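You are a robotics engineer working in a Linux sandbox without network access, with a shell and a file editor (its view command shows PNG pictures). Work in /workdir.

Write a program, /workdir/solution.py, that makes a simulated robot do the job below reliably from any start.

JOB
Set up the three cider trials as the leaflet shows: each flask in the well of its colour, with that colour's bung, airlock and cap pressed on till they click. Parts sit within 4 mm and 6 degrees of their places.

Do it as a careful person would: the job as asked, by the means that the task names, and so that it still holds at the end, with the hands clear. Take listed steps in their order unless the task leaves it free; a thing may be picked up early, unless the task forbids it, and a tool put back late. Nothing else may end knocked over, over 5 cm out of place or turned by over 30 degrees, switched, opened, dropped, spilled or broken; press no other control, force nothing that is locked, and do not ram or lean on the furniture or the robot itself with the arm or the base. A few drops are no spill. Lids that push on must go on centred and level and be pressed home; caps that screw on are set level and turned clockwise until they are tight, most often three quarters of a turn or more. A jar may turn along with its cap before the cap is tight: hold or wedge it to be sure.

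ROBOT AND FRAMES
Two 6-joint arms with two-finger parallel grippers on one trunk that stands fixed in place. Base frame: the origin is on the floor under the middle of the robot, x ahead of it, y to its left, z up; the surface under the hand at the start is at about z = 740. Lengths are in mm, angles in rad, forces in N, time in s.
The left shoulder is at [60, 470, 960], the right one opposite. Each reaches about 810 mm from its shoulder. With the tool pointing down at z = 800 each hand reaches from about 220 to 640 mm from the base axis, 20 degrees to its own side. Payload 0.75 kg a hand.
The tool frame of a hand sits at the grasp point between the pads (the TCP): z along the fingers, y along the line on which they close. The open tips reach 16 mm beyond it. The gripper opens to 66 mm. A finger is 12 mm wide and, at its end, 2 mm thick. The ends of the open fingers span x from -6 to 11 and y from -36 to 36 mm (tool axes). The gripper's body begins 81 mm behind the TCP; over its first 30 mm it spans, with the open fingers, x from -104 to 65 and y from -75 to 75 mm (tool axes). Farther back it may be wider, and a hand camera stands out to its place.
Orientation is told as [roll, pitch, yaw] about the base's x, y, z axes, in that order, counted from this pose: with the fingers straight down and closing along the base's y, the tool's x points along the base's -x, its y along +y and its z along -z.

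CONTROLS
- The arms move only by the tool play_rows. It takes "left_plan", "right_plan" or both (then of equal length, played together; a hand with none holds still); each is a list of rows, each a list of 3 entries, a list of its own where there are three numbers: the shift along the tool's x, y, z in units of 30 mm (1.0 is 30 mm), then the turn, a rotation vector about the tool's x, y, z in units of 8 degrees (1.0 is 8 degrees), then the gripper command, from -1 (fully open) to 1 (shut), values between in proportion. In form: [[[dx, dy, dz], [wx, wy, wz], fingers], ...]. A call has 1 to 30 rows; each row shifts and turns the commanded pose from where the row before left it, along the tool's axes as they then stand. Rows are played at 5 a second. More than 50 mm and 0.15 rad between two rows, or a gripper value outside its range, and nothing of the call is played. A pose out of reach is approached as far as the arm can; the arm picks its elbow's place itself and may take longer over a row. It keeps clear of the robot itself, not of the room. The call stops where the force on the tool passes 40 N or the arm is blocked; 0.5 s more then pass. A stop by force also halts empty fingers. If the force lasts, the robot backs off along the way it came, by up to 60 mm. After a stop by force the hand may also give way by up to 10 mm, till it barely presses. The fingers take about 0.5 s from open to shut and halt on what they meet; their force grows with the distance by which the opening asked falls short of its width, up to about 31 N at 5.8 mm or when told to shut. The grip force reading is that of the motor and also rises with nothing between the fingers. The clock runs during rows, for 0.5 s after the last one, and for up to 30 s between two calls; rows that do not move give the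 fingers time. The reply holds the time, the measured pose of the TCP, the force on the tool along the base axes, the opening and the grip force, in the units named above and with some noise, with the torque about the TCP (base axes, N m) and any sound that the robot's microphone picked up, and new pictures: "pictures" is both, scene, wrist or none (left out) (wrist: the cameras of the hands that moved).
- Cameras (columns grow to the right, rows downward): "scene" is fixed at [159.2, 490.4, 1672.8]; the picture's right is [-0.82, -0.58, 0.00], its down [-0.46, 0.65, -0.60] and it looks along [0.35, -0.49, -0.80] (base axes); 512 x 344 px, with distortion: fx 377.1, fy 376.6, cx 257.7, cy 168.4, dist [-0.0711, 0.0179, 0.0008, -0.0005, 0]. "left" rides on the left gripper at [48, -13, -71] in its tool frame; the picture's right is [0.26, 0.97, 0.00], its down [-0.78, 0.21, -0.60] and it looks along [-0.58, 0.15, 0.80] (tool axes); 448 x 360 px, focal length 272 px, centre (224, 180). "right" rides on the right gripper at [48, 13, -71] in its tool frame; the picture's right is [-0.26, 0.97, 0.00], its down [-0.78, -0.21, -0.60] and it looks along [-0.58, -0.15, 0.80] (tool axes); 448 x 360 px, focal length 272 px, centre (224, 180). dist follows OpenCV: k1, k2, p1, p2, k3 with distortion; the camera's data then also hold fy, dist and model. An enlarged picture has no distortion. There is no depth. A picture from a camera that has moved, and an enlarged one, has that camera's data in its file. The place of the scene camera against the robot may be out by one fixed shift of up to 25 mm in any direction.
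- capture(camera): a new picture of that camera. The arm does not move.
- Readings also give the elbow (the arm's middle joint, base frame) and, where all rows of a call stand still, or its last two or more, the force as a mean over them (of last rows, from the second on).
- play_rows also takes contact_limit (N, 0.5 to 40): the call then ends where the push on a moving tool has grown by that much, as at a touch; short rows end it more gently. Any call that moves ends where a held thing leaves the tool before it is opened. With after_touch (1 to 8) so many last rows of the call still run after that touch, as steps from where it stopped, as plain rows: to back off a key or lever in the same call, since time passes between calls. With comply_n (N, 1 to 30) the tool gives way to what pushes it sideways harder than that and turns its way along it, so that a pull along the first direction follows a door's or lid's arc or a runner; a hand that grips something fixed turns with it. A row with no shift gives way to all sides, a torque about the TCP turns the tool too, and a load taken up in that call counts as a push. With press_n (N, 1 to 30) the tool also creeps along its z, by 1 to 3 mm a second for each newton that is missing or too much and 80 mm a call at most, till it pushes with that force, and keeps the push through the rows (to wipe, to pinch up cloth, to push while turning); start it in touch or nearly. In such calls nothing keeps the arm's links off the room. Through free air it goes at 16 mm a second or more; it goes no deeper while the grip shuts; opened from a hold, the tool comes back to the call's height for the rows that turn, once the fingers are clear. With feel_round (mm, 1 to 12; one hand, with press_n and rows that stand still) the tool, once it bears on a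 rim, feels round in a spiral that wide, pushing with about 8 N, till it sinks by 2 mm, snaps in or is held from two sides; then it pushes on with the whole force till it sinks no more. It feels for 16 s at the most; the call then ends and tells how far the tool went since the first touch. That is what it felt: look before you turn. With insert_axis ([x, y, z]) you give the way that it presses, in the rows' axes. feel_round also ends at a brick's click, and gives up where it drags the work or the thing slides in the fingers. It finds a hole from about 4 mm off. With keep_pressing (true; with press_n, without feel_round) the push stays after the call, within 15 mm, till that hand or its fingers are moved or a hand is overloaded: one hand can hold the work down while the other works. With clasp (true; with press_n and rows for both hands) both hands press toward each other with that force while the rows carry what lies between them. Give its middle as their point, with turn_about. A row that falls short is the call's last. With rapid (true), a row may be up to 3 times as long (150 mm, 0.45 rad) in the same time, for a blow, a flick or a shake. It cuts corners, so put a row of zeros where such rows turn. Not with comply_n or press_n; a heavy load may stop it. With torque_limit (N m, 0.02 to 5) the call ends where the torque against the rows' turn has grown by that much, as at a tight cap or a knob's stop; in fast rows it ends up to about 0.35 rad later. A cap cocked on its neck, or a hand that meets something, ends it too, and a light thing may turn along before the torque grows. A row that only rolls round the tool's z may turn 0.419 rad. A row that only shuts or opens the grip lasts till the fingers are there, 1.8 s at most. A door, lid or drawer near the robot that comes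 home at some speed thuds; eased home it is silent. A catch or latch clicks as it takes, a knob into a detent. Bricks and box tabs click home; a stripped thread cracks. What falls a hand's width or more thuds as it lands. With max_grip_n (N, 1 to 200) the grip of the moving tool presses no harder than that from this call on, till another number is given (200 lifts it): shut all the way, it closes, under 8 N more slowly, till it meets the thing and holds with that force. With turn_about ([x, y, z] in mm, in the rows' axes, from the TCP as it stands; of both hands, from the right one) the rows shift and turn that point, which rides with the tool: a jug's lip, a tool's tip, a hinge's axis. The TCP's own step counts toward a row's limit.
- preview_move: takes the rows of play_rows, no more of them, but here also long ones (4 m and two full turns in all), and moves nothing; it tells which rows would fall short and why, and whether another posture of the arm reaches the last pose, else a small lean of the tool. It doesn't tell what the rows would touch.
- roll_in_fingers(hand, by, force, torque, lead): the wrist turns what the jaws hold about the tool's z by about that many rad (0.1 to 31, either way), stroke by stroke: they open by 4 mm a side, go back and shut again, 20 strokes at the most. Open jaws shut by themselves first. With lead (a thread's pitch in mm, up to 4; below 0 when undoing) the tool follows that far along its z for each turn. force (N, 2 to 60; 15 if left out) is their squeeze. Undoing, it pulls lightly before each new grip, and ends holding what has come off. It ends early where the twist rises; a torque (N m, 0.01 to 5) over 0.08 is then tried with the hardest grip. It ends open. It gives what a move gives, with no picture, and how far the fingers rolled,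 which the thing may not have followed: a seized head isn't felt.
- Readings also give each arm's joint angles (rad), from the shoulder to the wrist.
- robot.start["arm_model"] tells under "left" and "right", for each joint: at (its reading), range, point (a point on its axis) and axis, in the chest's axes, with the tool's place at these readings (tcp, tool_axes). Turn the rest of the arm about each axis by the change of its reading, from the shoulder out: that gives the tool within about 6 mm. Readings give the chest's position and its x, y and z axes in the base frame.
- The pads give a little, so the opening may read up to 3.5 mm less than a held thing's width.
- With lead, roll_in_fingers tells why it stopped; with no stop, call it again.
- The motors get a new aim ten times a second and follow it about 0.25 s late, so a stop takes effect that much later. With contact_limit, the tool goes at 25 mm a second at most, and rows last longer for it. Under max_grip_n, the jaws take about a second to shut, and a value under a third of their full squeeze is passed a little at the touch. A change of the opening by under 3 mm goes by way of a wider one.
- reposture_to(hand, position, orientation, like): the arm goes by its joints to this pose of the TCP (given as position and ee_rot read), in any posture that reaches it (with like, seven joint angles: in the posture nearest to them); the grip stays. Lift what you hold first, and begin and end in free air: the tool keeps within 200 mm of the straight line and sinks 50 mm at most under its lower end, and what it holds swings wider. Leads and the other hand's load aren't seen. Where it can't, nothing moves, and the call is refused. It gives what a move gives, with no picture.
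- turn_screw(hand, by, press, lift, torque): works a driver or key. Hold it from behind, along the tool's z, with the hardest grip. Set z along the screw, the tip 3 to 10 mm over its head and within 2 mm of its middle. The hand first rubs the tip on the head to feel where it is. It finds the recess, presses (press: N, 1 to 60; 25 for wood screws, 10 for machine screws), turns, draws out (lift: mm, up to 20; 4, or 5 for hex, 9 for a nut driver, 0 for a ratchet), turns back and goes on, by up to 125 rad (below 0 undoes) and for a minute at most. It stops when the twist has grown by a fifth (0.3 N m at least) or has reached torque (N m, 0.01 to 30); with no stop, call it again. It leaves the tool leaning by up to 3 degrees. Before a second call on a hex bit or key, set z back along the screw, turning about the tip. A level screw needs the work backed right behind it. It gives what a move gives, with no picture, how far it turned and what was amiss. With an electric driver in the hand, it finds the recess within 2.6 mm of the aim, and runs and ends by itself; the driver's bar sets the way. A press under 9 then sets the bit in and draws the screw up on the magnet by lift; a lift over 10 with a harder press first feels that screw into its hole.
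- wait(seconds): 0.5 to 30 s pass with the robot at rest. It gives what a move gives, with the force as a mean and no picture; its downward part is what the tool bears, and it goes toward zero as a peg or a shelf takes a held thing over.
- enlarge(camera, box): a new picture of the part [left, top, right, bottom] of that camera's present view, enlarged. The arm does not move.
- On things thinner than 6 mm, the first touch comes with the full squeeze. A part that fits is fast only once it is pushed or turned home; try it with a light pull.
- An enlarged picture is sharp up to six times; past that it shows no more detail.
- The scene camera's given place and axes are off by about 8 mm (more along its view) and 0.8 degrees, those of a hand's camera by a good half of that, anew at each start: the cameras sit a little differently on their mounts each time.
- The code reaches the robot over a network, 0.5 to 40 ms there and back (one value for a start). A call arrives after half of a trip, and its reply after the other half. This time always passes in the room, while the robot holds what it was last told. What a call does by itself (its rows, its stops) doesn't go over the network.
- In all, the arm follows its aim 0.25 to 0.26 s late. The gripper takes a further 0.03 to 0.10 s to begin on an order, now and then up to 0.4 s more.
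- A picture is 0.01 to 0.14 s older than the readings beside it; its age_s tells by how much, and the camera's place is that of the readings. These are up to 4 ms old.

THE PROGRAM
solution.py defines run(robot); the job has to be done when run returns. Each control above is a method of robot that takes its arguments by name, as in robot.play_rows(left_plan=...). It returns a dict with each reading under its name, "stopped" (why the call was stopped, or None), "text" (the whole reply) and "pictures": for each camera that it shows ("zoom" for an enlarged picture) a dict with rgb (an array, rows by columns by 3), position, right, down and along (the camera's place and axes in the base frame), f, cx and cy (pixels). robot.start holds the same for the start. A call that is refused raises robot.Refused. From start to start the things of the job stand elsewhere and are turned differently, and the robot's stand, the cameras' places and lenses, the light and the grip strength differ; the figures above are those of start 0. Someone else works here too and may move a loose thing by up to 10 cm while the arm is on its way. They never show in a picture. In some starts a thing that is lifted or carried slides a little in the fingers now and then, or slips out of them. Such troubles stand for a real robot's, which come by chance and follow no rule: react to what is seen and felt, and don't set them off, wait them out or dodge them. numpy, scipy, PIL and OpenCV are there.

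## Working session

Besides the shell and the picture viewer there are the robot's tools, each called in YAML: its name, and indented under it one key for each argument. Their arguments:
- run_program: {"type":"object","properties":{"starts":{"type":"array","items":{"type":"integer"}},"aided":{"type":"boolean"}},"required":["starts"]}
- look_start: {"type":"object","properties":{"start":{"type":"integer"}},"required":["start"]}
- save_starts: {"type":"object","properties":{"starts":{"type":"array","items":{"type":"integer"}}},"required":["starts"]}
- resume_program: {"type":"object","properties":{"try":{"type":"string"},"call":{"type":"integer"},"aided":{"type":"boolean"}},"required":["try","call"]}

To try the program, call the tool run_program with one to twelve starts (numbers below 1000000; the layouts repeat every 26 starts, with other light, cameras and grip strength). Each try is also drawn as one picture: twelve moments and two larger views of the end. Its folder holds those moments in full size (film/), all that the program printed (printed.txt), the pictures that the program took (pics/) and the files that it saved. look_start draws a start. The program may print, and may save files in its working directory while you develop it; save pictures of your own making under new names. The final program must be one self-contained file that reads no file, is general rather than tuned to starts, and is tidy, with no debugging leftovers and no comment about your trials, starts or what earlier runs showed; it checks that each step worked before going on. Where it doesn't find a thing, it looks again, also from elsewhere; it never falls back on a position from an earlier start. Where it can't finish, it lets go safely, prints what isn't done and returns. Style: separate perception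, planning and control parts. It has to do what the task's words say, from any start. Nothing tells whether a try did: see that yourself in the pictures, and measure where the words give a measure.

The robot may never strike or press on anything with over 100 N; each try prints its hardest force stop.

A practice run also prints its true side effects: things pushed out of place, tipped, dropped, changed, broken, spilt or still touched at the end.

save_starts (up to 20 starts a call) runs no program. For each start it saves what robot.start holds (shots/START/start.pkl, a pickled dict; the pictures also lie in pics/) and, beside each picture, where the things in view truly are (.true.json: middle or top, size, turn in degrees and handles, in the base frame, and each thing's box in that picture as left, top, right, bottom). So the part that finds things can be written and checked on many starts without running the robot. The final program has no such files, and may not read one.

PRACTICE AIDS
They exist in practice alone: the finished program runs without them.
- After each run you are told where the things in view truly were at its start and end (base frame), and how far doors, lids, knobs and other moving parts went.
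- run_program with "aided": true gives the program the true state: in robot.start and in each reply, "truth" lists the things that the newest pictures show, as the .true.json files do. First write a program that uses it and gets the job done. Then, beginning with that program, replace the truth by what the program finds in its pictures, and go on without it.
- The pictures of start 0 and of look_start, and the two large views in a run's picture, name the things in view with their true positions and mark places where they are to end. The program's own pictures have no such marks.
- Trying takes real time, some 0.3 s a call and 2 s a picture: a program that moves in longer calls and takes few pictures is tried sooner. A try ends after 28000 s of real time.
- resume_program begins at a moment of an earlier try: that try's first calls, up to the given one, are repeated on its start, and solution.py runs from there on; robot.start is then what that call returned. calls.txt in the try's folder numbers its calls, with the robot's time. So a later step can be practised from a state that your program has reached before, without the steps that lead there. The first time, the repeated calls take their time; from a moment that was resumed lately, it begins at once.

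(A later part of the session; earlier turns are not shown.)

```bash
cd /workdir && cat src/c_world.py
```

```text
class Filter:
    """An iterated Kalman filter over blocks of numbers."""

    def __init__(self):
        self.x, self.cov = np.zeros(0), np.zeros((0, 0))

    def add(self, spread):
        block = np.arange(len(self.x), len(self.x) + len(spread))
        self.x = np.pad(self.x, (0, len(spread)))
        self.cov = np.pad(self.cov, (0, len(spread)))
        self.fade(block, 0.0, spread)
        return block

    def fade(self, block, keep, spread):
        """Keeps that share of what is known of a block and lets the rest start anew."""
        self.x[block] *= keep
        self.cov[block] *= keep
        self.cov[:, block] *= keep
        self.cov[block, block] += (1 - keep ** 2) * np.square(spread)

    def slopes(self, function, active, x):
        value = function(x)
        columns = []
        for index in active:
            moved = x.copy()
            moved[index] += 1e-4
            columns.append((function(moved) - value) / 1e-4)
        return value, np.column_stack(columns)

    def derive(self, block, function, active, spread):
        """Makes a block a function of the active numbers, plus fresh noise."""
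        value, slopes = self.slopes(function, active, self.x)
        step = np.eye(len(self.x))
        step[block] = 0
        step[np.ix_(block, active)] = slopes
        self.x[block] = value
        self.cov = step @ self.cov @ step.T
        self.cov[block, block] += np.square(spread)

    def update(self, residuals, active, gate=np.inf):
        """Takes in whitened residuals unless they contradict what is known by more than the gate."""
        prior = self.cov[np.ix_(active, active)]
        weight = np.linalg.inv(prior)
        change, x = np.zeros(len(active)), self.x.copy()
        for _ in range(3):
            value, slopes = self.slopes(residuals, active, x)
            posterior = np.linalg.inv(weight + slopes.T @ slopes)
            change = posterior @ slopes.T @ (slopes @ change - value)
            x[active] = self.x[active] + change
        if change @ weight @ change > gate:
            return False
        gain = self.cov[:, active] @ weight
        self.x += gain @ change
        self.cov += gain @ (posterior - prior) @ gain.T
        self.cov = (self.cov + self.cov.T) / 2
        return True


@dataclass
class ArmState:
    """What an arm's motors read, and the mass that it carries."""
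    q: np.ndarray
    opening: float
    torques: np.ndarray


class ArmModel:
    """Where a hand and its camera truly are, given the readings and the filter's numbers."""

    DRIFT = np.array([1.3, 1.3, 1.3, 0.25 * DEG, 0.25 * DEG, 0.25 * DEG])

    def __init__(self, kinematics, lens, mount, estimate):
        self.kinematics, self.lens, self.nominal_mount, self.estimate = kinematics, lens, mount, estimate
        self.gains = np.ones(3)
        self.offsets = estimate.add(np.array([0.6, 0.6, 0.8, 2.5, 2.5, 2.5]) * DEG)
        self.flex = estimate.add([1e-5, 0.002, 0.002, 0.012, 0.012, 1e-5])
        self.drift = estimate.add(self.DRIFT)
        self.fingers = estimate.add([1.0, 1.0, 1.0])
        self.mounting = estimate.add([4, 4, 4, 0.4 * DEG, 0.4 * DEG, 0.4 * DEG])
        self.numbers = np.arange(self.offsets[0], self.mounting[-1] + 1)
        self.state = None

    def take(self, state):
        """Takes a new reading; the part of the error that no joint explains fades with travel."""
        if self.state is not None:
            travel = np.abs(state.q - self.state.q).sum() / 1.2
            travel += np.abs(state.torques - self.state.torques).sum() / 8
            self.estimate.fade(self.drift, np.exp(-travel), self.DRIFT)
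        self.state = state

    def tool(self, x=None):
        x, state = self.estimate.x if x is None else x, self.state
        pose = self.kinematics.forward(state.q + x[self.offsets] + x[self.flex] * state.torques)
        drift = x[self.drift]
        return make_pose(transform(pose, x[self.fingers]) + drift[:3], rotation(drift[3:]) @ pose[:3, :3])

    def mount(self, x=None):
        change = (self.estimate.x if x is None else x)[self.mounting]
        return make_pose(self.nominal_mount[:3, 3] + change[:3], rotation(change[3:]) @ self.nominal_mount[:3, :3])

    def camera(self, x=None):
        return self.tool(x) @ self.mount(x)

    def posture(self, tools):
        """True postures for the poses; NaN where the arm should not go."""
        q = self.kinematics.solve(tools)
        return np.where(self.kinematics.allows(q - self.estimate.x[self.offsets])[..., None], q, np.nan)

    def reading_for(self, tools, load):
        """The joint readings with which the hand will truly be at the poses."""
        x = self.estimate.x
        axes = rotation(-x[self.drift][3:]) @ tools[..., :3, :3]
        q = self.kinematics.solve(make_pose(tools[..., :3, 3] - x[self.drift][:3] - axes @ x[self.fingers], axes))
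        return q - x[self.offsets] - x[self.flex] * self.kinematics.gravity(q, load)


@dataclass(eq=False)
class Thing:
    """A thing of the job. Its place is None (unknown), "table", "stack" or the hand that holds it."""
    kind: str
    colour: str
    numbers: np.ndarray
    base: np.ndarray = None
    place: str = None
    last_seen: np.ndarray = None
    trust: int = 0
    clicked: bool = False

    @property
    def shape(self):
        return SHAPES[self.kind]

    @property
    def is_fast(self):
        return self.clicked and self.place == "stack"

    @property
    def may_have_tumbled(self):
        return self.last_seen is not None

    def __str__(self):
        return f"{self.colour} {self.kind}"


class World:
    """All that is known of the arms and the things, kept up to date from the pictures."""

    NEARBY = 140.0

    def __init__(self, start):
        self.estimate = Filter()
        self.arms = {}
        for hand in HANDS:
            kinematics = Kinematics(start["arm_model"][hand], np.array(start["chest position"]))
            data = start["pictures"][hand]
            axes = Rotation.from_matrix(np.column_stack([data["right"], data["down"], data["along"]]))
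            mount = inverse(read_pose(start, hand)) @ make_pose(data["position"], axes.as_matrix())
            self.arms[hand] = ArmModel(kinematics, Lens(data), mount, self.estimate)
        names = [(kind, colour) for kind in ("well",) + STACK for colour in COLOURS] + [("stand", "wood")]
        self.things = {name: Thing(*name, self.estimate.add(np.ones(5))) for name in names}
        self.leaflet = None
        self.mishaps = []

    # ---- where things are

    def known(self, *kinds):
        return [t for t in self.things.values() if t.place and (not kinds or t.kind in kinds)]

    def loose_flasks(self):
        return [flask for flask in self.known("flask") if flask.place == "table"]

    def held_by(self, hand):
        return next((t for t in self.things.values() if t.place == hand), None)

    def load(self, hand):
        held = self.held_by(hand)
        return held.shape.mass if held else 0.0

    def carried_skin(self, hand):
        """Points on what a hand holds, in its tool frame."""
        held = self.held_by(hand)
        return transform(self.local_pose(held), held.shape.skin) if held else np.zeros((0, 3))

    def support(self, thing):
        """The thing on which this one is to sit."""
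        return self.things[(("well",) + STACK)[STACK.index(thing.kind)], thing.colour]

    def local_pose(self, thing, x=None):
        return nudged(thing.base, (self.estimate.x if x is None else x)[thing.numbers])

    def pose(self, thing, x=None):
        if thing.is_fast:
            return self.seat(thing, x)
        local = self.local_pose(thing, x)
        return self.arms[thing.place].tool(x) @ local if thing.place in HANDS else local

    def numbers(self, thing):
        """The filter's numbers on which the thing's pose depends."""
        if thing.is_fast:
            return self.numbers(self.support(thing))
        return np.union1d(thing.numbers, self.arms[thing.place].numbers) if thing.place in HANDS else thing.numbers

    def seat(self, thing, x=None):
        """The pose of the thing when it is home, on its support or where that is to be."""
        below = self.support(thing)
        under = self.pose(below, x) if below.kind == "well" or below.place == "stack" else self.seat(below, x)
        return make_pose(transform(under, UP * SEAT_HEIGHT[thing.kind]), under[:3, :3])

    def off_seat(self, thing):
        return self.pose(thing)[:3, 3] - self.seat(thing)[:3, 3]

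    def mark_centre(self, thing):
        return transform(self.pose(thing), thing.shape.marks[-1].mean(axis=0))

    def solids_of(self, thing, pose=None):
        pose = self.pose(thing) if pose is None else pose
        return [solid.at(pose) for solid in thing.shape.body]

    def rack(self):
        wells = [self.pose(well)[:3, 3] for well in self.known("well")]
        if len(wells) < 2:
            return []
        axes = turn_z(azimuth_of(wells[-1] - wells[-2]))
        sides = (-RACK_REACH, RACK_REACH)
        around = box(sides, sides, (-RACK_HEIGHT, -1.5)) @ axes.T
        return [Solid(np.vstack([well * [1, 1, 0] + (TABLE + RACK_HEIGHT) * UP + around for well in wells]))]

    def rack_middle(self):
        return np.mean([self.pose(well)[:3, 3] for well in self.known("well")], axis=0)

    def furniture(self):
        return self.rack() + ([self.leaflet] if self.leaflet else [])

    def ledges(self):
        """What a dropped thing may rest on besides the table."""
        return self.rack() + [solid for stand in self.known("stand") for solid in self.solids_of(stand)]

    def floor_under(self, kind, pose):
        """The height of what a thing in that pose seems to rest on."""
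        middle = transform(pose, UP * SHAPES[kind].height / 2)
        floors = [ledge.top for ledge in self.ledges() if kind in STACK
                  and ledge.distance(np.array([[*middle[:2], ledge.top - 1]]))[0] < 8]
        return min([TABLE] + floors, key=lambda floor: abs(floor + rest_height(kind, pose) - pose[2, 3]))

    def arm_solids(self, hand):
        arm = self.arms[hand]
        return (finger_solids(arm.tool(), arm.state.opening) + [solid.at(arm.tool()) for solid in HAND_BODY]
                + [arm.kinematics.forearm_solid(arm.state.q)])

    def scene_for(self, thing, hand):
        """What may hide the thing from a hand's camera, but for that hand's own fingers."""
        solids = self.arm_solids(other(hand)) + (self.furniture() if thing.kind != "well" else [])
        marks = []
        for neighbour in self.known():
            if neighbour is not thing:
                solids += self.solids_of(neighbour)
                if neighbour.colour == thing.colour and neighbour.kind not in ("well", "flask"):
                    marks += [transform(self.pose(neighbour), mark) for mark in neighbour.shape.marks]
        return Scene(solids, marks)

    def with_fingers(self, scene, hand, tool=None):
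        arm = self.arms[hand]
        fingers = finger_solids(arm.tool() if tool is None else tool, arm.state.opening)
        return Scene(scene.solids + fingers, scene.same_colour)

    # ---- changes of place

    def carry_over(self, thing, place, source, active, spread):
        """Gives the thing the source's pose, and an uncertainty that follows the source's."""
        base = source(self.estimate.x)

        def change(x):
            after = source(x)
            return np.concatenate([after[:3, 3] - base[:3, 3], rotation_vector(inverse(base) @ after)[:2]])

        self.estimate.derive(thing.numbers, change, active, spread)
        thing.place, thing.base = place, base

    def loosen(self, thing, changes):
        """Allows for independent changes of a thing's pose, one in each row."""
        self.estimate.cov[np.ix_(thing.numbers, thing.numbers)] += changes.T @ changes

    def may_have_slid(self, thing, shift, turn):
        """A held thing can slide along the pads and swing about the line between them."""
        swing = turn * np.append(np.cross([0, 1, 0], self.local_pose(thing)[:3, 3]), [0, 1])
        self.loosen(thing, np.vstack([np.diag([shift, 0, shift, 0, 0]), swing]))

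    def may_have_shifted(self, colour):
        """A flask has some play in its well."""
        self.loosen(self.things["flask", colour], np.diag([1.0, 1.0, 0, 0.1 * DEG, 0.1 * DEG]))

    def grasped(self, thing, hand, square):
        """The fingers have shut on the thing. A square grip centres it; any other may also have turned it."""
        arm = self.arms[hand]
        before = inverse(arm.tool()) @ self.pose(thing)
        spin = make_pose(axes=turn_z(np.arctan2(-before[1, 0], before[1, 1])))
        spread = [0.7, 10, 0.7, 0.3, 1.5 * DEG] if square else [3, 6, 3, 8 * DEG, 8 * DEG]
        self.carry_over(thing, hand, lambda x: inverse(arm.tool(x)) @ self.pose(thing, x) @ spin,
                        np.union1d(arm.numbers, thing.numbers), spread)
        if square:
            self.estimate.update(lambda x: self.local_pose(thing, x)[1, 2:] / [0.6 * DEG, 0.4], thing.numbers)

    def released(self, thing, place):
        """The thing has been let go of where the hand held it, on the table or on its stack."""
        pose = self.pose(thing)
        spin = make_pose(axes=turn_z(np.arctan2(-pose[2, 0], pose[2, 1]) if is_lying(pose) else 0.0))
        self.carry_over(thing, place, lambda x: self.pose(thing, x) @ spin, self.numbers(thing),
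                        [2, 2, 3, 3 * DEG, 3 * DEG])
        thing.trust = 2
        if not thing.is_fast:
            rest = come_to_rest(thing.kind, pose) if place == "table" else make_pose(self.seat(thing)[:3, 3])
            held_fast = [2, 3] if is_lying(pose) else [0, 1, 3]
            spread = np.array([0.2 * DEG] * 3 + [0.6])
            self.estimate.update(lambda x: ((self.pose(thing, x) - rest)[2] / spread)[held_fast], thing.numbers)

    def heard_click(self):
        for part in filter(None, map(self.held_by, HANDS)):
            if part.kind in PARTS and norm(self.off_seat(part)) < SEAT_DEPTH[part.kind] + 5:
                part.clicked = True

    def suspect(self, thing):
        """Allows from now on that the thing may lie any way up."""
        thing.last_seen = np.append(self.pose(thing)[:2, 3], TABLE)

    def lost(self, thing):
        self.suspect(thing)
        thing.place, thing.clicked = None, False

    def may_be_in_seat(self, thing):
        """Whether a thing is missing and was lost so near its seat that it may have fallen into that."""
        return (thing.kind in STACK and not thing.place and thing.may_have_tumbled
                and self.support(thing).place == "stack"
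                and norm(thing.last_seen[:2] - self.seat(thing)[:2, 3]) < 80)

    def suppose_in_seat(self, thing):
        """Expects a missing thing to sit loose in its seat."""
        depth = SEAT_DEPTH[thing.kind] if thing.kind in PARTS else 0.0
        thing.place, thing.base, thing.trust = "table", shifted(self.seat(thing), UP * depth / 3), 1
        self.estimate.fade(thing.numbers, 0.0, [2, 2, 1 + depth / 3, 2 * DEG, 2 * DEG])

    # ---- pictures

    @contextlib.contextmanager
    def looking_back(self):
        """Lets the arms be put where they were for earlier pictures, and brings them back after."""
        now = {hand: arm.state for hand, arm in self.arms.items()}
        yield
        self.recall(now)

    def recall(self, states):
        for hand, state in states.items():
            self.arms[hand].take(state)

    def review(self, pictures, things=None):
        with self.looking_back():
            for picture in pictures:
                self.recall(picture.states)
                self.observe(picture, things)

    def calibrate_camera(self, pictures):
        """Finds a camera's colour cast, and its place on the hand from the fingers, which stay dark."""
        first, arm = pictures[0], self.arms[pictures[0].hand]
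        arm.gains = white_balance([picture.rgb for picture in pictures])
        darkest = cv2.GaussianBlur(np.max([p.rgb for p in pictures], axis=(0, 3)) / np.float32(255), (0, 0), 0.6)
        before = self.estimate.x.copy(), self.estimate.cov.copy()
        for reach in (40, 30, 20, 12, 8, 5, 3, 2):
            points, normals, edges = finger_edges(darkest, first, arm.mount(), reach)
            self.estimate.x, self.estimate.cov = before[0].copy(), before[1].copy()
            self.estimate.update(
                lambda x: ((first.project(arm.mount(x), points) - edges) * normals).sum(axis=1) / (0.3 * reach),
                arm.mounting)

    def locate_leaflet(self, pictures):
        shots = []
        with self.looking_back():
            for picture in pictures:
                self.recall(picture.states)
                shots.append((picture, self.arms[picture.hand].camera()))
        self.leaflet = find_leaflet(triangulate(shots), self.rack_middle())

    def fuse(self, thing, sighting, picture, gate):
        """Takes a sighting into the filter. An outline's errors are far from independent."""
        arm, count = self.arms[picture.hand], len(sighting.points)
        noise = np.hypot(0.5, 0.25 * sighting.scale) * np.sqrt(max(count / 12, 1))
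        swelling = np.hypot(0.4, 0.25 * sighting.scale)
        common = 1 - 1 / np.sqrt(1 + count * (swelling / noise) ** 2)
        turn = self.pose(thing)[:3, :3].T @ sighting.pose[:3, :3]
        points = sighting.points @ (shortest_turn(turn[:, 2], UP) @ turn).T

        def residuals(x):
            pixels = picture.project(arm.camera(x), transform(self.pose(thing, x), points))
            off = ((pixels - sighting.edges) * sighting.normals).sum(axis=1)
            return (off - common * off.mean()) / noise

        return self.estimate.update(residuals, np.union1d(arm.numbers, self.numbers(thing)), gate)

    def spread_in(self, thing, picture):
        """How far the thing may be from where the picture's camera expects it."""
        arm, pose = self.arms[picture.hand], self.pose(thing)
        camera = arm.camera()

        def change(x):
            seen = camera @ inverse(arm.camera(x)) @ self.pose(thing, x)
            return np.concatenate([seen[:3, 3] - pose[:3, 3], rotation_vector(inverse(pose) @ seen)[:2]])

        active = np.union1d(arm.numbers, self.numbers(thing))
        slopes = self.estimate.slopes(change, active, self.estimate.x)[1]
        return np.sqrt(np.diag(slopes @ self.estimate.cov[np.ix_(active, active)] @ slopes.T))

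    def share_in_sight(self, thing, hand, tool=None, lens=None, scene=None):
        """How much of a thing's outline a hand's camera should see."""
        arm = self.arms[hand]
        camera = (arm.tool() if tool is None else tool) @ arm.mount()
        scene = self.with_fingers(scene or self.scene_for(thing, hand), hand, tool)
        return outline(thing.kind, self.pose(thing), lens or arm.lens, camera, scene)[2].mean()

    def track(self, thing, picture):
        """The thing's outline near where it should be, or None."""
        spread = 1.5 * self.spread_in(thing, picture) + [1, 1, 1, 0.01, 0.01]
        scene = self.with_fingers(self.scene_for(thing, picture.hand), picture.hand)
        sighting = fit_outline(thing.kind, thing.colour, self.pose(thing), spread, np.clip(2 * spread[:3].max(), 4, 20),
                               picture, self.arms[picture.hand].camera(), scene)
        good = sighting and sighting.match > MATCH_TO_TRACK[thing.kind] and sighting.in_sight > 0.25
        return sighting if good else None

    def seems_there(self, thing, picture):
        """Whether a part whose outline cannot be fitted shows its colour where it should be."""
        scene = self.with_fingers(self.scene_for(thing, picture.hand), picture.hand)
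        return thing.kind in PARTS and shows_colour(thing.kind, thing.colour, self.pose(thing), picture,
                                                    self.arms[picture.hand].camera(), scene)

    def has_left(self, flask, picture):
        """Whether a picture from close above shows that a flask is no longer in its place."""
        arm = self.arms[picture.hand]
        picture.sort_colours(arm.gains)
        return foam_is_elsewhere(self.pose(flask), picture, arm.camera())

    def fits_in(self, thing, pose):
        """Whether a thing could lie there without cutting into anything that is as sure to be there."""
        if thing.kind == "well":
            return on_table(pose[:3, 3])
        skin = transform(pose, thing.shape.skin)
        neighbours = self.known("flask") if thing.kind == "flask" else self.known()
        solids = self.furniture() + [solid for neighbour in neighbours if neighbour is not thing
                                     for solid in self.solids_of(neighbour)]
        return on_table(pose[:3, 3]) and all(solid.distance(skin).min() > -7 for solid in solids)

    def guesses(self, thing, mask, picture, camera):
        if thing.kind not in STACK:
            return template_guesses(thing.kind, mask, picture, camera)
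        tilts, guesses = RESTING_TILTS[thing.kind][:None if thing.may_have_tumbled else 1], []
        ledges = self.ledges() if thing.kind in PARTS else self.rack() * thing.may_have_tumbled
        for floor in [TABLE] + [ledge.top for ledge in ledges]:
            poses = (flask_guesses(floor, mask, picture, camera) if thing.kind == "flask"
                     else part_guesses(thing.kind, tilts, floor, mask, picture, camera))
            guesses += [pose for pose in poses if floor in (TABLE, self.floor_under(thing.kind, pose))]
        if thing.kind == "flask":
            return guesses
        if thing.place == "table" and thing.may_have_tumbled and not is_lying(self.pose(thing)):
            guesses.append(self.pose(thing) @ make_pose(UP * thing.shape.height, turn_x(np.pi)))
        return guesses

    def looks_right(self, thing, sighting, picture):
        """Whether what lies within a sighted outline suits the thing."""
        camera = self.arms[picture.hand].camera()
        if thing.kind in ("bung", "cap"):
            verdict = end_looks_right(sighting, picture, camera, thing.may_have_tumbled and sighting.clear)
            return verdict if verdict is not None else thing.kind == "bung" or not thing.may_have_tumbled
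        return thing.kind != "flask" or shows_foam(sighting, picture, camera)

    def candidates(self, thing, picture):
        """Sightings, good or poor, of what may be the thing anywhere on the table; the best first."""
        arm = self.arms[picture.hand]
        camera, scene = arm.camera(), self.with_fingers(self.scene_for(thing, picture.hand), picture.hand)
        mask = picture.masks[thing.colour].copy()
        for mark in scene.same_colour + (
                [solid.corners for solid in self.rack()] if thing.kind == "stand" else []):
            if np.all((mark - camera[:3, 3]) @ camera[:3, 2] > 20):
                corners = picture.project(camera, mark)
                cv2.fillConvexPoly(mask, corners[hull_order(corners)].astype(np.int32), 0)
        guesses = self.guesses(thing, mask, picture, camera)
        doubt = 3 if thing.kind == "well" else 1
        reach = {"flask": 20, "stand": 14, "airlock": 7}.get(thing.kind, 10)
        sightings = []
        for guess in guesses:
            spread = resting_spread(guess, 20, 4 * doubt, 1.5 * DEG * doubt)
            sighting = fit_outline(thing.kind, thing.colour, guess, spread, reach, picture, camera, scene)
            if sighting and self.fits_in(thing, sighting.pose) and self.looks_right(thing, sighting, picture):
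                sightings.append(sighting)
        return sorted(sightings, key=lambda sighting: -sighting.score)

    def best_find(self, thing, picture):
        return next((sighting for sighting in self.candidates(thing, picture) if sighting.convincing), None)

    def is_outdone(self, thing, sighting, picture):
        """Whether a bung or cap that may have tumbled suits a clear picture better when it lies another way."""
        if not (thing.kind in ("bung", "cap") and thing.place == "table" and thing.may_have_tumbled and sighting.clear):
            return False
        rival = self.best_find(thing, picture)
        return (bool(rival) and angle_between(rival.pose[:3, 2], sighting.pose[:3, 2]) > 0.3
                and (rival.match > sighting.match + 0.06 or not self.looks_right(thing, sighting, picture)))

    def discover(self, thing, sighting, picture):
        """Takes a thing as resting on the table where it was sighted."""
        if thing.place == "table" and angle_between(sighting.pose[:3, 2], self.pose(thing)[:3, 2]) < 0.3:
            if self.fuse(thing, sighting, picture, gate=25):
                return True
        floor = self.floor_under(thing.kind, sighting.pose)
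        thing.place, thing.base = "table", come_to_rest(thing.kind, sighting.pose, floor)
        height, tilt = (1.0, 2 * DEG) if thing.kind == "airlock" or floor > TABLE else (0.4, 0.2 * DEG)
        if thing.kind in PARTS and is_lying(thing.base):
            height, tilt = 1.0, 2 * DEG
        if thing.kind == "airlock" and sighting.pose[2, 2] > 0.7:
            thing.base, height = make_pose(sighting.pose[:3, 3]), 5.0
        self.estimate.fade(thing.numbers, 0.0, resting_spread(thing.base, 30, height, tilt))
        if not self.fuse(thing, sighting, picture, gate=40):
            self.lost(thing)
            return False
        thing.trust = 0
        for neighbour in self.known(*PARTS) if thing.kind == "flask" else ():
            if neighbour.place == "table" and not self.fits_in(neighbour, self.pose(neighbour)):
                self.lost(neighbour)
        return True

    def observe(self, picture, things=None):
        """Updates what the picture shows; tells for each thing if it was seen, missing or unclear (None)."""
        picture.sort_colours(self.arms[picture.hand].gains)
        things = list(self.things.values()) if things is None else things
        result, doubtful = dict.fromkeys(things), [thing for thing in things if not thing.place]
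        for thing in [thing for thing in things if thing.place]:
            expected = self.share_in_sight(thing, picture.hand, lens=picture)
            if expected < 0.3:
                continue
            sighting = self.track(thing, picture)
            if sighting and thing.place == "table" and sighting.may_be_toppled:
                self.suspect(thing)
            if sighting and not self.is_outdone(thing, sighting, picture) and self.fuse(thing, sighting, picture, 40):
                result[thing] = True
            elif expected > 0.6:
                result[thing] = None if self.seems_there(thing, picture) else False
                if thing.place == "table":
                    doubtful.append(thing)
        for thing in doubtful:
            found = self.best_find(thing, picture)
            well_known = thing.place and thing.trust > 1
            if found and not (well_known and norm((found.pose - self.pose(thing))[:3, 3]) > self.NEARBY):
                result[thing] = self.discover(thing, found, picture)
        for thing, seen in result.items():
            if seen is not None and thing.place:
                thing.trust = min(thing.trust + (1 if seen else -1), 3)
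                if thing.trust <= 0 and thing.place == "table":
                    self.lost(thing)
        return result


def read_pose(reply, hand):
    axes = Rotation.from_euler("xyz", reply[f"{hand}_ee_rot"]).as_matrix() @ FINGERS_DOWN
    return make_pose(reply[f"{hand}_position"], axes)
```

```bash
cd /workdir && cat src/f_skills.py src/g_job.py
```

```text
class Skills:
    """What the hands can do: go somewhere, look, search, take a thing, set it down, press it home."""

    PUSHES = {"flask": (0, 0, 0, 0, 7), "part": (0, 0, 2, 4, 7, 10, 13, 16, 20, 24)}
    GRIP_TOLERANCE = np.array([2.0, 2.0, 1.8])
    MOUTH_TOLERANCE = np.array([1.1, 1.1, 2.5])

    def __init__(self, robot):
        self.world = World(robot.start)
        self.robot = Robot(robot, self.world)
        self.planner = Planner(self.world)
        self.arms = self.robot.arms

    # ---- moving

    def go(self, hand, q):
        """Takes an arm to a posture on a free path; the other arm gives way if it must."""
        path = None if self.planner.in_the_way(hand, q) else self.planner.route(hand, q)
        if path is None:
            self.park(other(hand))
            path = self.planner.route(hand, q)
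        self.travel(hand, path)

    def park(self, hand):
        """Takes an arm out of the way; if the other one bars that, the other one goes first."""
        parking = self.planner.parking(hand)
        if np.abs(self.arms[hand].q - parking).max() > 0.15:
            path = self.planner.route(hand, parking)
            if path is None:
                self.travel(other(hand), self.planner.route(other(hand), self.planner.parking(other(hand))))
            self.travel(hand, path or self.planner.route(hand, parking))

    def travel(self, hand, path):
        if path is None:
            raise Setback(f"the {hand} hand has no free path")
        if not self.arms[hand].travel(path):
            for flask in self.world.loose_flasks():
                self.world.lost(flask)
            raise Setback(f"the {hand} hand was held up on its way")

    # ---- looking

    def look_closely(self, hand, things, margin=9):
        """Takes a picture that is enlarged around the things; tells which of them were seen."""
        marks = np.vstack([transform(self.world.pose(thing), mark) for thing in things for mark in thing.shape.marks])
        window = self.planner.window(hand, (marks[:, None] + box(*[(-margin, margin)] * 3)).reshape(-1, 3))
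        return self.world.observe(self.robot.picture(hand, window), things)

    def look_around(self, hand):
        """Takes a whole picture, and a closer one of each patch that may be a missing thing."""
        picture = self.robot.picture(hand)
        seen = self.world.observe(picture)
        for thing in [thing for thing in seen if not thing.place and thing.kind in STACK]:
            for hint in self.world.candidates(thing, picture)[:1]:
                window = self.planner.window(hand, transform(hint.pose, thing.shape.skin * 1.5))
                if window and hint.match > 0.45:
                    seen.update(self.world.observe(self.robot.picture(hand, window), [thing]))
        return seen

    def survey(self):
        """Calibrates the cameras and finds the rack, the leaflet and the loose things."""
        for hand in HANDS:
            self.arms[hand].set_opening(FULL_OPENING)
            self.park(hand)
        search, pictures = Search(self.planner, list(self.world.things.values())), []
        for hand in HANDS:
            for view in filter(None, (search.next_view([hand]) for _ in range(6))):
                self.go(*view)
                pictures.append(self.robot.picture(hand))
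            self.world.calibrate_camera([picture for picture in pictures if picture.hand == hand])
        wells = [self.world.things["well", colour] for colour in COLOURS]
        self.world.review(pictures * 2, wells)
        while not all(well.place for well in wells) and (view := search.next_view(HANDS)):
            self.go(*view)
            pictures.append(self.robot.picture(view[0]))
            self.world.observe(pictures[-1], wells)
        if not self.world.known("well"):
            raise Setback("the rack is nowhere to be seen")
        for view in self.planner.leaflet_views():
            self.go(*view)
            pictures.append(self.robot.picture(view[0]))
        self.world.locate_leaflet(pictures)
        if not self.world.leaflet:
            raise Setback("the leaflet is nowhere to be seen")
        for well in self.world.known("well"):
            well.place = "stack"
        self.world.review(pictures)
        self.search(search)

    def search(self, search):
        """Looks from one new place after another till nothing is missing or nothing is left unseen."""
        while any(not thing.place for thing in search.chances) and (view := search.next_view(HANDS)):
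            self.go(*view)
            self.look_around(view[0])

    def find(self, thing):
        """Searches for the thing if it is missing, and for any flask that could be knocked over."""
        for hand in HANDS:
            if self.world.may_be_in_seat(thing):
                self.look_into_seat(hand, thing)
        missing = [t for t in self.world.things.values()
                   if not t.place and (t is thing or t.kind == "flask" and t.may_have_tumbled)]
        if missing:
            self.search(Search(self.planner, missing))
        if not thing.place:
            raise Setback(f"the {thing} is nowhere to be seen", weight=4)

    def look_into_seat(self, hand, thing):
        """Looks whether a thing that was dropped has fallen into its seat. A flask is then home."""
        self.park(other(hand))
        self.world.suppose_in_seat(thing)
        there = False
        try:
            if path := self.planner.path_to_view(hand, [thing], elevations=(20, 40), distance=260):
                self.travel(hand, path)
                there = self.look_around(hand)[thing] and self.look_closely(hand, [thing])[thing]
        finally:
            if not there:
                self.world.lost(thing)
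        if there and thing.kind == "flask" and norm(self.world.off_seat(thing)) < 5:
            thing.place = "stack"

    # ---- taking

    def approach(self, thing, plan):
        """Looks at the thing with the hand that is to take it, and plans anew from what it sees."""
        checked_by = None
        for _ in range(6):
            self.find(thing)
            transfer = plan(thing) if thing.place == "table" else None
            if not transfer or transfer.take.hand == checked_by:
                return transfer
            hand, q = transfer.take.hand, transfer.take.q
            if thing.kind == "flask" or self.planner.in_the_way(hand, q):
                self.park(other(hand))
            if thing.kind == "flask":
                path = self.planner.path_to_view(hand, [thing], q, elevations=(25, 50), distance=230)
            else:
                steepest = 60 if thing.may_have_tumbled else 85
                path = self.planner.path_to_view(hand, [thing], q, elevations=(45, steepest))
            if path:
                self.travel(hand, path)
                seen = self.look_around(hand)[thing]
                if thing.place and not (self.look_closely(hand, [thing])[thing] or seen):
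                    self.world.lost(thing)
            checked_by = hand if thing.place else None
        raise Setback(f"the {thing} could not be made out")

    def take(self, thing, stance):
        """Comes down on the thing, grips it and lifts it."""
        hand, arm = stance.hand, self.arms[stance.hand]
        first = self.world.pose(thing)

        def above(height):
            return backed_out(self.world.pose(thing) @ inverse(first) @ stance.tool, height)

        arm.set_opening(stance.opening)
        self.go(hand, arm.kinematics.solve(above(40)))
        self.make_sure_of(thing, hand, first)
        arm.slide(above(14))
        self.make_sure_of(thing, hand, first)
        arm.settle(above(0), TIP_CENTRE, self.GRIP_TOLERANCE, leeway=2.5 if stance.grip.square else 4.5)
        arm.set_opening(0)
        width = arm.opening
        if not stance.grip.widths[0] - 4.5 < width < stance.grip.widths[1] + 2.5:
            arm.set_opening(stance.opening)
            self.world.lost(thing)
            raise Setback(f"the fingers shut to {width:.0f} mm and not on the {thing}")
        self.world.grasped(thing, hand, stance.grip.square)
        if thing.kind == "flask" and (nearer := self.planner.drawn_in(thing)) is not None:
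            arm.slide(nearer)
        arm.rise(45)

    def make_sure_of(self, thing, hand, pose):
        """A last look at a thing that is about to be taken; someone may have moved it."""
        if thing.kind == "flask":
            moved = self.world.has_left(thing, self.robot.picture(hand))
            if moved:
                self.world.lost(thing)
        elif self.world.share_in_sight(thing, hand) > 0.3:
            seen = self.world.observe(self.robot.picture(hand), [thing])[thing]
            moved = seen is False or norm(self.world.pose(thing)[:3, 3] - pose[:3, 3]) > 10
        else:
            moved = False
        if moved:
            raise Setback(f"the {thing} is not where it was")

    # ---- bringing

    def tool_for(self, thing, pose):
        """The tool's pose that gives a held thing the pose's foot and axis, with the least turn."""
        now = self.world.pose(thing)
        goal = make_pose(pose[:3, 3], shortest_turn(now[:3, 2], pose[:3, 2]) @ now[:3, :3])
        return goal @ inverse(self.world.local_pose(thing))

    def over_seat(self, thing, height):
        return shifted(self.tool_for(thing, self.world.seat(thing)), UP * height)

    def carry(self, thing, stance, height):
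        """Brings a held thing to that height over the stance, and sees how it lies in the fingers."""
        hand = stance.hand
        self.go(hand, self.arms[hand].kinematics.solve(shifted(stance.tool, UP * height)))
        self.world.may_have_slid(thing, 2, 3 * DEG)
        if thing.kind in PARTS and self.world.share_in_sight(thing, hand) > 0.3:
            self.sight_held(hand, [thing])

    def sight_held(self, hand, things):
        """Looks at a held thing, the first one given, and more widely if it has slid; tells if it had not."""
        if not (as_expected := self.look_closely(hand, things)[things[0]]):
            self.world.may_have_slid(things[0], 6, 10 * DEG)
            self.look_closely(hand, things, margin=25)
        return as_expected

    def landmarks(self, thing):
        """A held thing, and the part of its stack that shows best where it is to go."""
        support = self.world.support(thing)
        return [thing, self.world.support(support) if support.kind == "airlock" else support]

    def watch(self, thing):
        """Looks at a held thing and its stack from two sides with the other hand's camera."""
        watcher, pair, across, surprises = other(thing.place), self.landmarks(thing), None, 0
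        for _ in range(2):
            path = self.planner.path_to_view(watcher, pair, across=across, elevations=(10, 40), distance=250)
            if path is None:
                break
            self.travel(watcher, path)
            self.look_around(watcher)
            surprises += not self.sight_held(watcher, pair)
            eye = self.arms[watcher].model.camera()[:3, 3]
            across = turn_z(azimuth_of(self.world.mark_centre(thing) - eye))[:, 0]
        if surprises == 2 and thing.kind in PARTS and not thing.may_have_tumbled:
            self.world.suspect(thing)
            raise Setback(f"the {thing} does not lie in the fingers as it should")

    def glance(self, thing):
        """One more look by the other hand's camera from where it is."""
        watcher = other(thing.place)
        if self.world.share_in_sight(thing, watcher) > 0.3:
            self.sight_held(watcher, self.landmarks(thing))

    def line_up(self, thing):
        """Brings a held thing's foot just over the mouth into which it is to go."""
        arm, depth = self.arms[thing.place], SEAT_DEPTH[thing.kind]
        arm.slide(self.over_seat(thing, depth + 16))
        self.watch(thing)
        arm.slide(self.over_seat(thing, depth + 9))
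        self.world.may_have_slid(thing, 0.5, 0.5 * DEG)
        self.glance(thing)
        arm.settle(self.over_seat(thing, depth + 4), self.world.local_pose(thing)[:3, 3], self.MOUTH_TOLERANCE)

    def press(self, thing):
        """Lowers a lined-up thing into its seat and bears down, harder and harder; tells whether it is home."""
        arm, depth = self.arms[thing.place], SEAT_DEPTH[thing.kind]
        for push in self.PUSHES["flask" if thing.kind == "flask" else "part"]:
            height = self.world.off_seat(thing)[2]
            if thing.clicked or height > depth - 3.5 and push > 2:
                break
            goal = self.over_seat(thing, max(height - 8, -1))
            if push == 0:
                arm.shift(goal, self.world.local_pose(thing)[:3, 3], push)
            else:
                arm.slide(goal, push)
        arm.relax()
        if thing.kind == "flask":
            self.world.may_have_slid(thing, 2, DEG)
            self.glance(thing)
            return self.world.off_seat(thing)[2] < 4
        self.world.may_have_shifted(thing.colour)
        return thing.clicked

    def put_home(self, thing, stance):
        """Puts a held thing into its seat and lets go of it there."""
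        depth = SEAT_DEPTH[thing.kind]
        self.carry(thing, stance, depth + CARRYING_GAP[thing.kind])
        for _ in range(3):
            self.line_up(thing)
            if self.press(thing):
                self.let_go(thing, "stack", stance.opening)
                return self.check_seated(thing, other(stance.hand))
            self.arms[stance.hand].rise(depth + 16 - self.world.off_seat(thing)[2])
            self.world.may_have_slid(thing, 2, 3 * DEG)
        raise Setback(f"the {thing} does not go home")

    def check_seated(self, thing, watcher):
        """Sees that a part has stayed in its seat when the fingers left it."""
        if thing.kind in PARTS and self.world.share_in_sight(thing, watcher) > 0.6:
            if self.look_closely(watcher, [thing])[thing] is False and self.look_around(watcher)[thing] is False:
                self.world.lost(thing)
                raise Setback(f"the {thing} has not stayed in its place")

    def set_down(self, thing, stance):
        """Leaves a held thing on the table."""
        arm = self.arms[stance.hand]
        self.carry(thing, stance, 40)
        landing = self.planner.landing(stance, self.tool_for(thing, stance.pose))
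        arm.slide(shifted(landing, 10 * UP))
        arm.slide(shifted(landing, -2 * UP), push=1.5 + GRAVITY * thing.shape.mass)
        arm.relax()
        self.let_go(thing, "table", stance.opening)

    def let_go(self, thing, place, opening):
        arm = self.arms[thing.place]
        self.world.released(thing, place)
        arm.set_opening(opening)
        arm.back_out(45)
        arm.set_opening(FULL_OPENING)
# ======================================================================================
# The job
# ======================================================================================

class Job:
    """The leaflet's steps: all flasks, then all bungs, all airlocks and all caps."""

    PATIENCE = 8

    def __init__(self, robot):
        self.skills = Skills(robot)
        self.world, self.planner = self.skills.world, self.skills.planner
        self.steps = [self.world.things[kind, colour] for kind in STACK for colour in COLOURS]
        self.brought_forward = set()

    def do(self):
        """Goes through the steps, and then once more through any that had to be left."""
        self.persist(self.skills.survey)
        for thing in self.steps * 2:
            if thing.place != "stack" and self.world.support(thing).place == "stack":
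                if thing.kind == "flask":
                    self.clear_the_way()
                self.persist(self.install, thing)

    def clear_the_way(self):
        """Moves those parts that would be awkward to take once the stacks stand."""
        while part := self.planner.next_to_move([p for p in self.world.known(*PARTS) if p not in self.brought_forward]):
            self.brought_forward.add(part)
            self.persist(self.bring_forward, part)

    def persist(self, action, *things):
        """Repeats an action till it goes through, or gives it up and says why."""
        patience = self.PATIENCE
        while patience > 0:
            try:
                return action(*things)
            except Setback as setback:
                patience -= setback.weight
                if patience <= 0:
                    print(f"A step was given up: {setback}.")
                for hand in HANDS:
                    with contextlib.suppress(Setback):
                        self.back_off(hand)

    def attempt(self, skill, thing, stance):
        """Uses a skill in a stance; if that goes wrong, later plans will rather choose another one."""
        try:
            skill(thing, stance)
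        except Setback:
            self.world.mishaps.append(stance.tool)
            raise

    def back_off(self, hand):
        """Lifts a hand that is close to anything, without pulling out what has clicked home."""
        arm, held = self.skills.arms[hand], self.world.held_by(hand)
        if held and held.clicked:
            arm.relax()
            self.skills.let_go(held, "stack", arm.opening + 2 * FINGER_GAP)
        if not self.planner.is_clear(hand):
            arm.rise(45)
        if not held and arm.opening < FULL_OPENING - 3:
            arm.set_opening(FULL_OPENING)

    def empty_hands(self):
        for thing in filter(None, map(self.world.held_by, HANDS)):
            stance = self.planner.put_away(thing)
            if not stance:
                raise Setback(f"there is no place to leave the {thing}")
            self.attempt(self.skills.set_down, thing, stance)

    def bring_forward(self, part):
        """Moves a part to a spot where it will be easy to take once the stacks stand."""
        if part.place not in HANDS:
            self.empty_hands()
            if transfer := self.skills.approach(part, self.planner.pick_up):
                self.attempt(self.skills.take, part, transfer.take)
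        self.empty_hands()

    def install(self, thing):
        """Takes a thing to its seat, by way of the table if it needs another hand or grip."""
        for _ in range(4):
            self.empty_hands()
            transfer = self.skills.approach(thing, self.planner.next_transfer)
            if thing.place == "stack":
                return
            if not transfer:
                self.world.lost(thing)  # It may have been misjudged; the next try looks for it anew.
                break
            self.attempt(self.skills.take, thing, transfer.take)
            if transfer.bring:
                return self.attempt(self.skills.put_home, thing, transfer.bring)
        raise Setback(f"no hand can bring the {thing} to its place")

    def finish(self):
        """Takes the hands away and tells what is not done."""
        self.persist(self.empty_hands)
        for hand in HANDS:
            with contextlib.suppress(Setback):
                self.skills.park(hand)
        undone = [str(thing) for thing in self.steps if thing.place != "stack"]
        print(f"Not in place: {', '.join(undone)}." if undone else "The three trials are set up.")


def run(robot):
    job = Job(robot)
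    try:
        job.do()
    except Exception as error:  # Whatever went wrong, the hands are still to let go and get clear.
        print(f"The work was broken off: {error!r}.")
    job.finish()
```

```bash
cd /workdir && cat dev/bt2.py; cat runs/052_start334/pics/008_left.json; ls runs/052_start334; head -30 runs/052_start334/calls.txt; nproc; free -g
```

```text
import sys,glob,pickle,re,json,time
exec('\n'.join(open(p).read() for p in sorted(glob.glob('/workdir/src/[a-z]_*.py'))))
d='/workdir/runs/039_start324/pics/'
gains=white_balance([cv2.imread(f)[...,::-1] for f in sorted(glob.glob(d+'0*_right.png'))])
for n in ['265_right','266_zoom','269_right','271_right','297_right','298_zoom','301_right','303_right']:
    j=json.load(open(d+n+'.json')); j['rgb']=cv2.imread(d+n+'.png')[...,::-1].copy(); p=Picture('right',j,None); p.sort_colours(gains)
    cam=make_pose(j['position'],np.column_stack([j['right'],j['down'],j['along']]))
    out={}
    for tilt in RESTING_TILTS['bung']:
        ss=[fit_outline('bung','green',g,resting_spread(g,20,6,2.5*DEG),10,p,cam,Scene([])) for g in part_guesses('bung',(tilt,),TABLE,p.masks['green'],p,cam)]
        ss=[s for s in ss if s]
        if ss: s=max(ss,key=lambda s:s.match); out[tilt]=f'{s.match:.2f} sw{s.swelling:.1f} sc{s.scale:.1f} {end_looks_right(s,p,cam,True)}'
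    print(n,out)
{"position": [299.5, 373.0, 1083.4], "right": [0.2321, 0.9725, 0.0187], "down": [0.8178, -0.2055, 0.5376], "along": [0.5266, -0.1095, -0.8431], "f": 271.6, "cx": 224.0, "cy": 180.0, "age_s": 0.03}calls.txt
film
film.png
pics
printed.txt
solution.py
1 0.8 s play_rows
2 3.5 s play_rows
3 4.2 s play_rows
4 7.2 s play_rows
5 12.7 s play_rows
6 12.8 s capture
7 15.3 s play_rows
8 15.3 s capture
9 17.3 s play_rows
10 17.3 s capture
11 20.5 s play_rows
12 20.5 s capture
13 26.1 s play_rows
14 26.1 s capture
15 29.7 s play_rows
16 29.7 s capture
17 31.5 s play_rows
18 31.5 s capture
19 34.3 s play_rows
20 34.3 s capture
21 36.5 s play_rows
22 36.5 s capture
23 39.1 s play_rows
24 39.1 s capture
25 43.1 s play_rows
26 45.7 s play_rows
27 45.7 s capture
28 47.6 s play_rows
29 47.6 s capture
30 52.3 s play_rows
2
               total        used        free      shared  buff/cache   available
Mem:               3           0           3           0           0           3
Swap:              0           0           0
```

save_starts:
  starts: [334]

```text
shots/334: start.pkl, pics/000_scene.true.json, pics/000_right.true.json, pics/000_left.true.json
```

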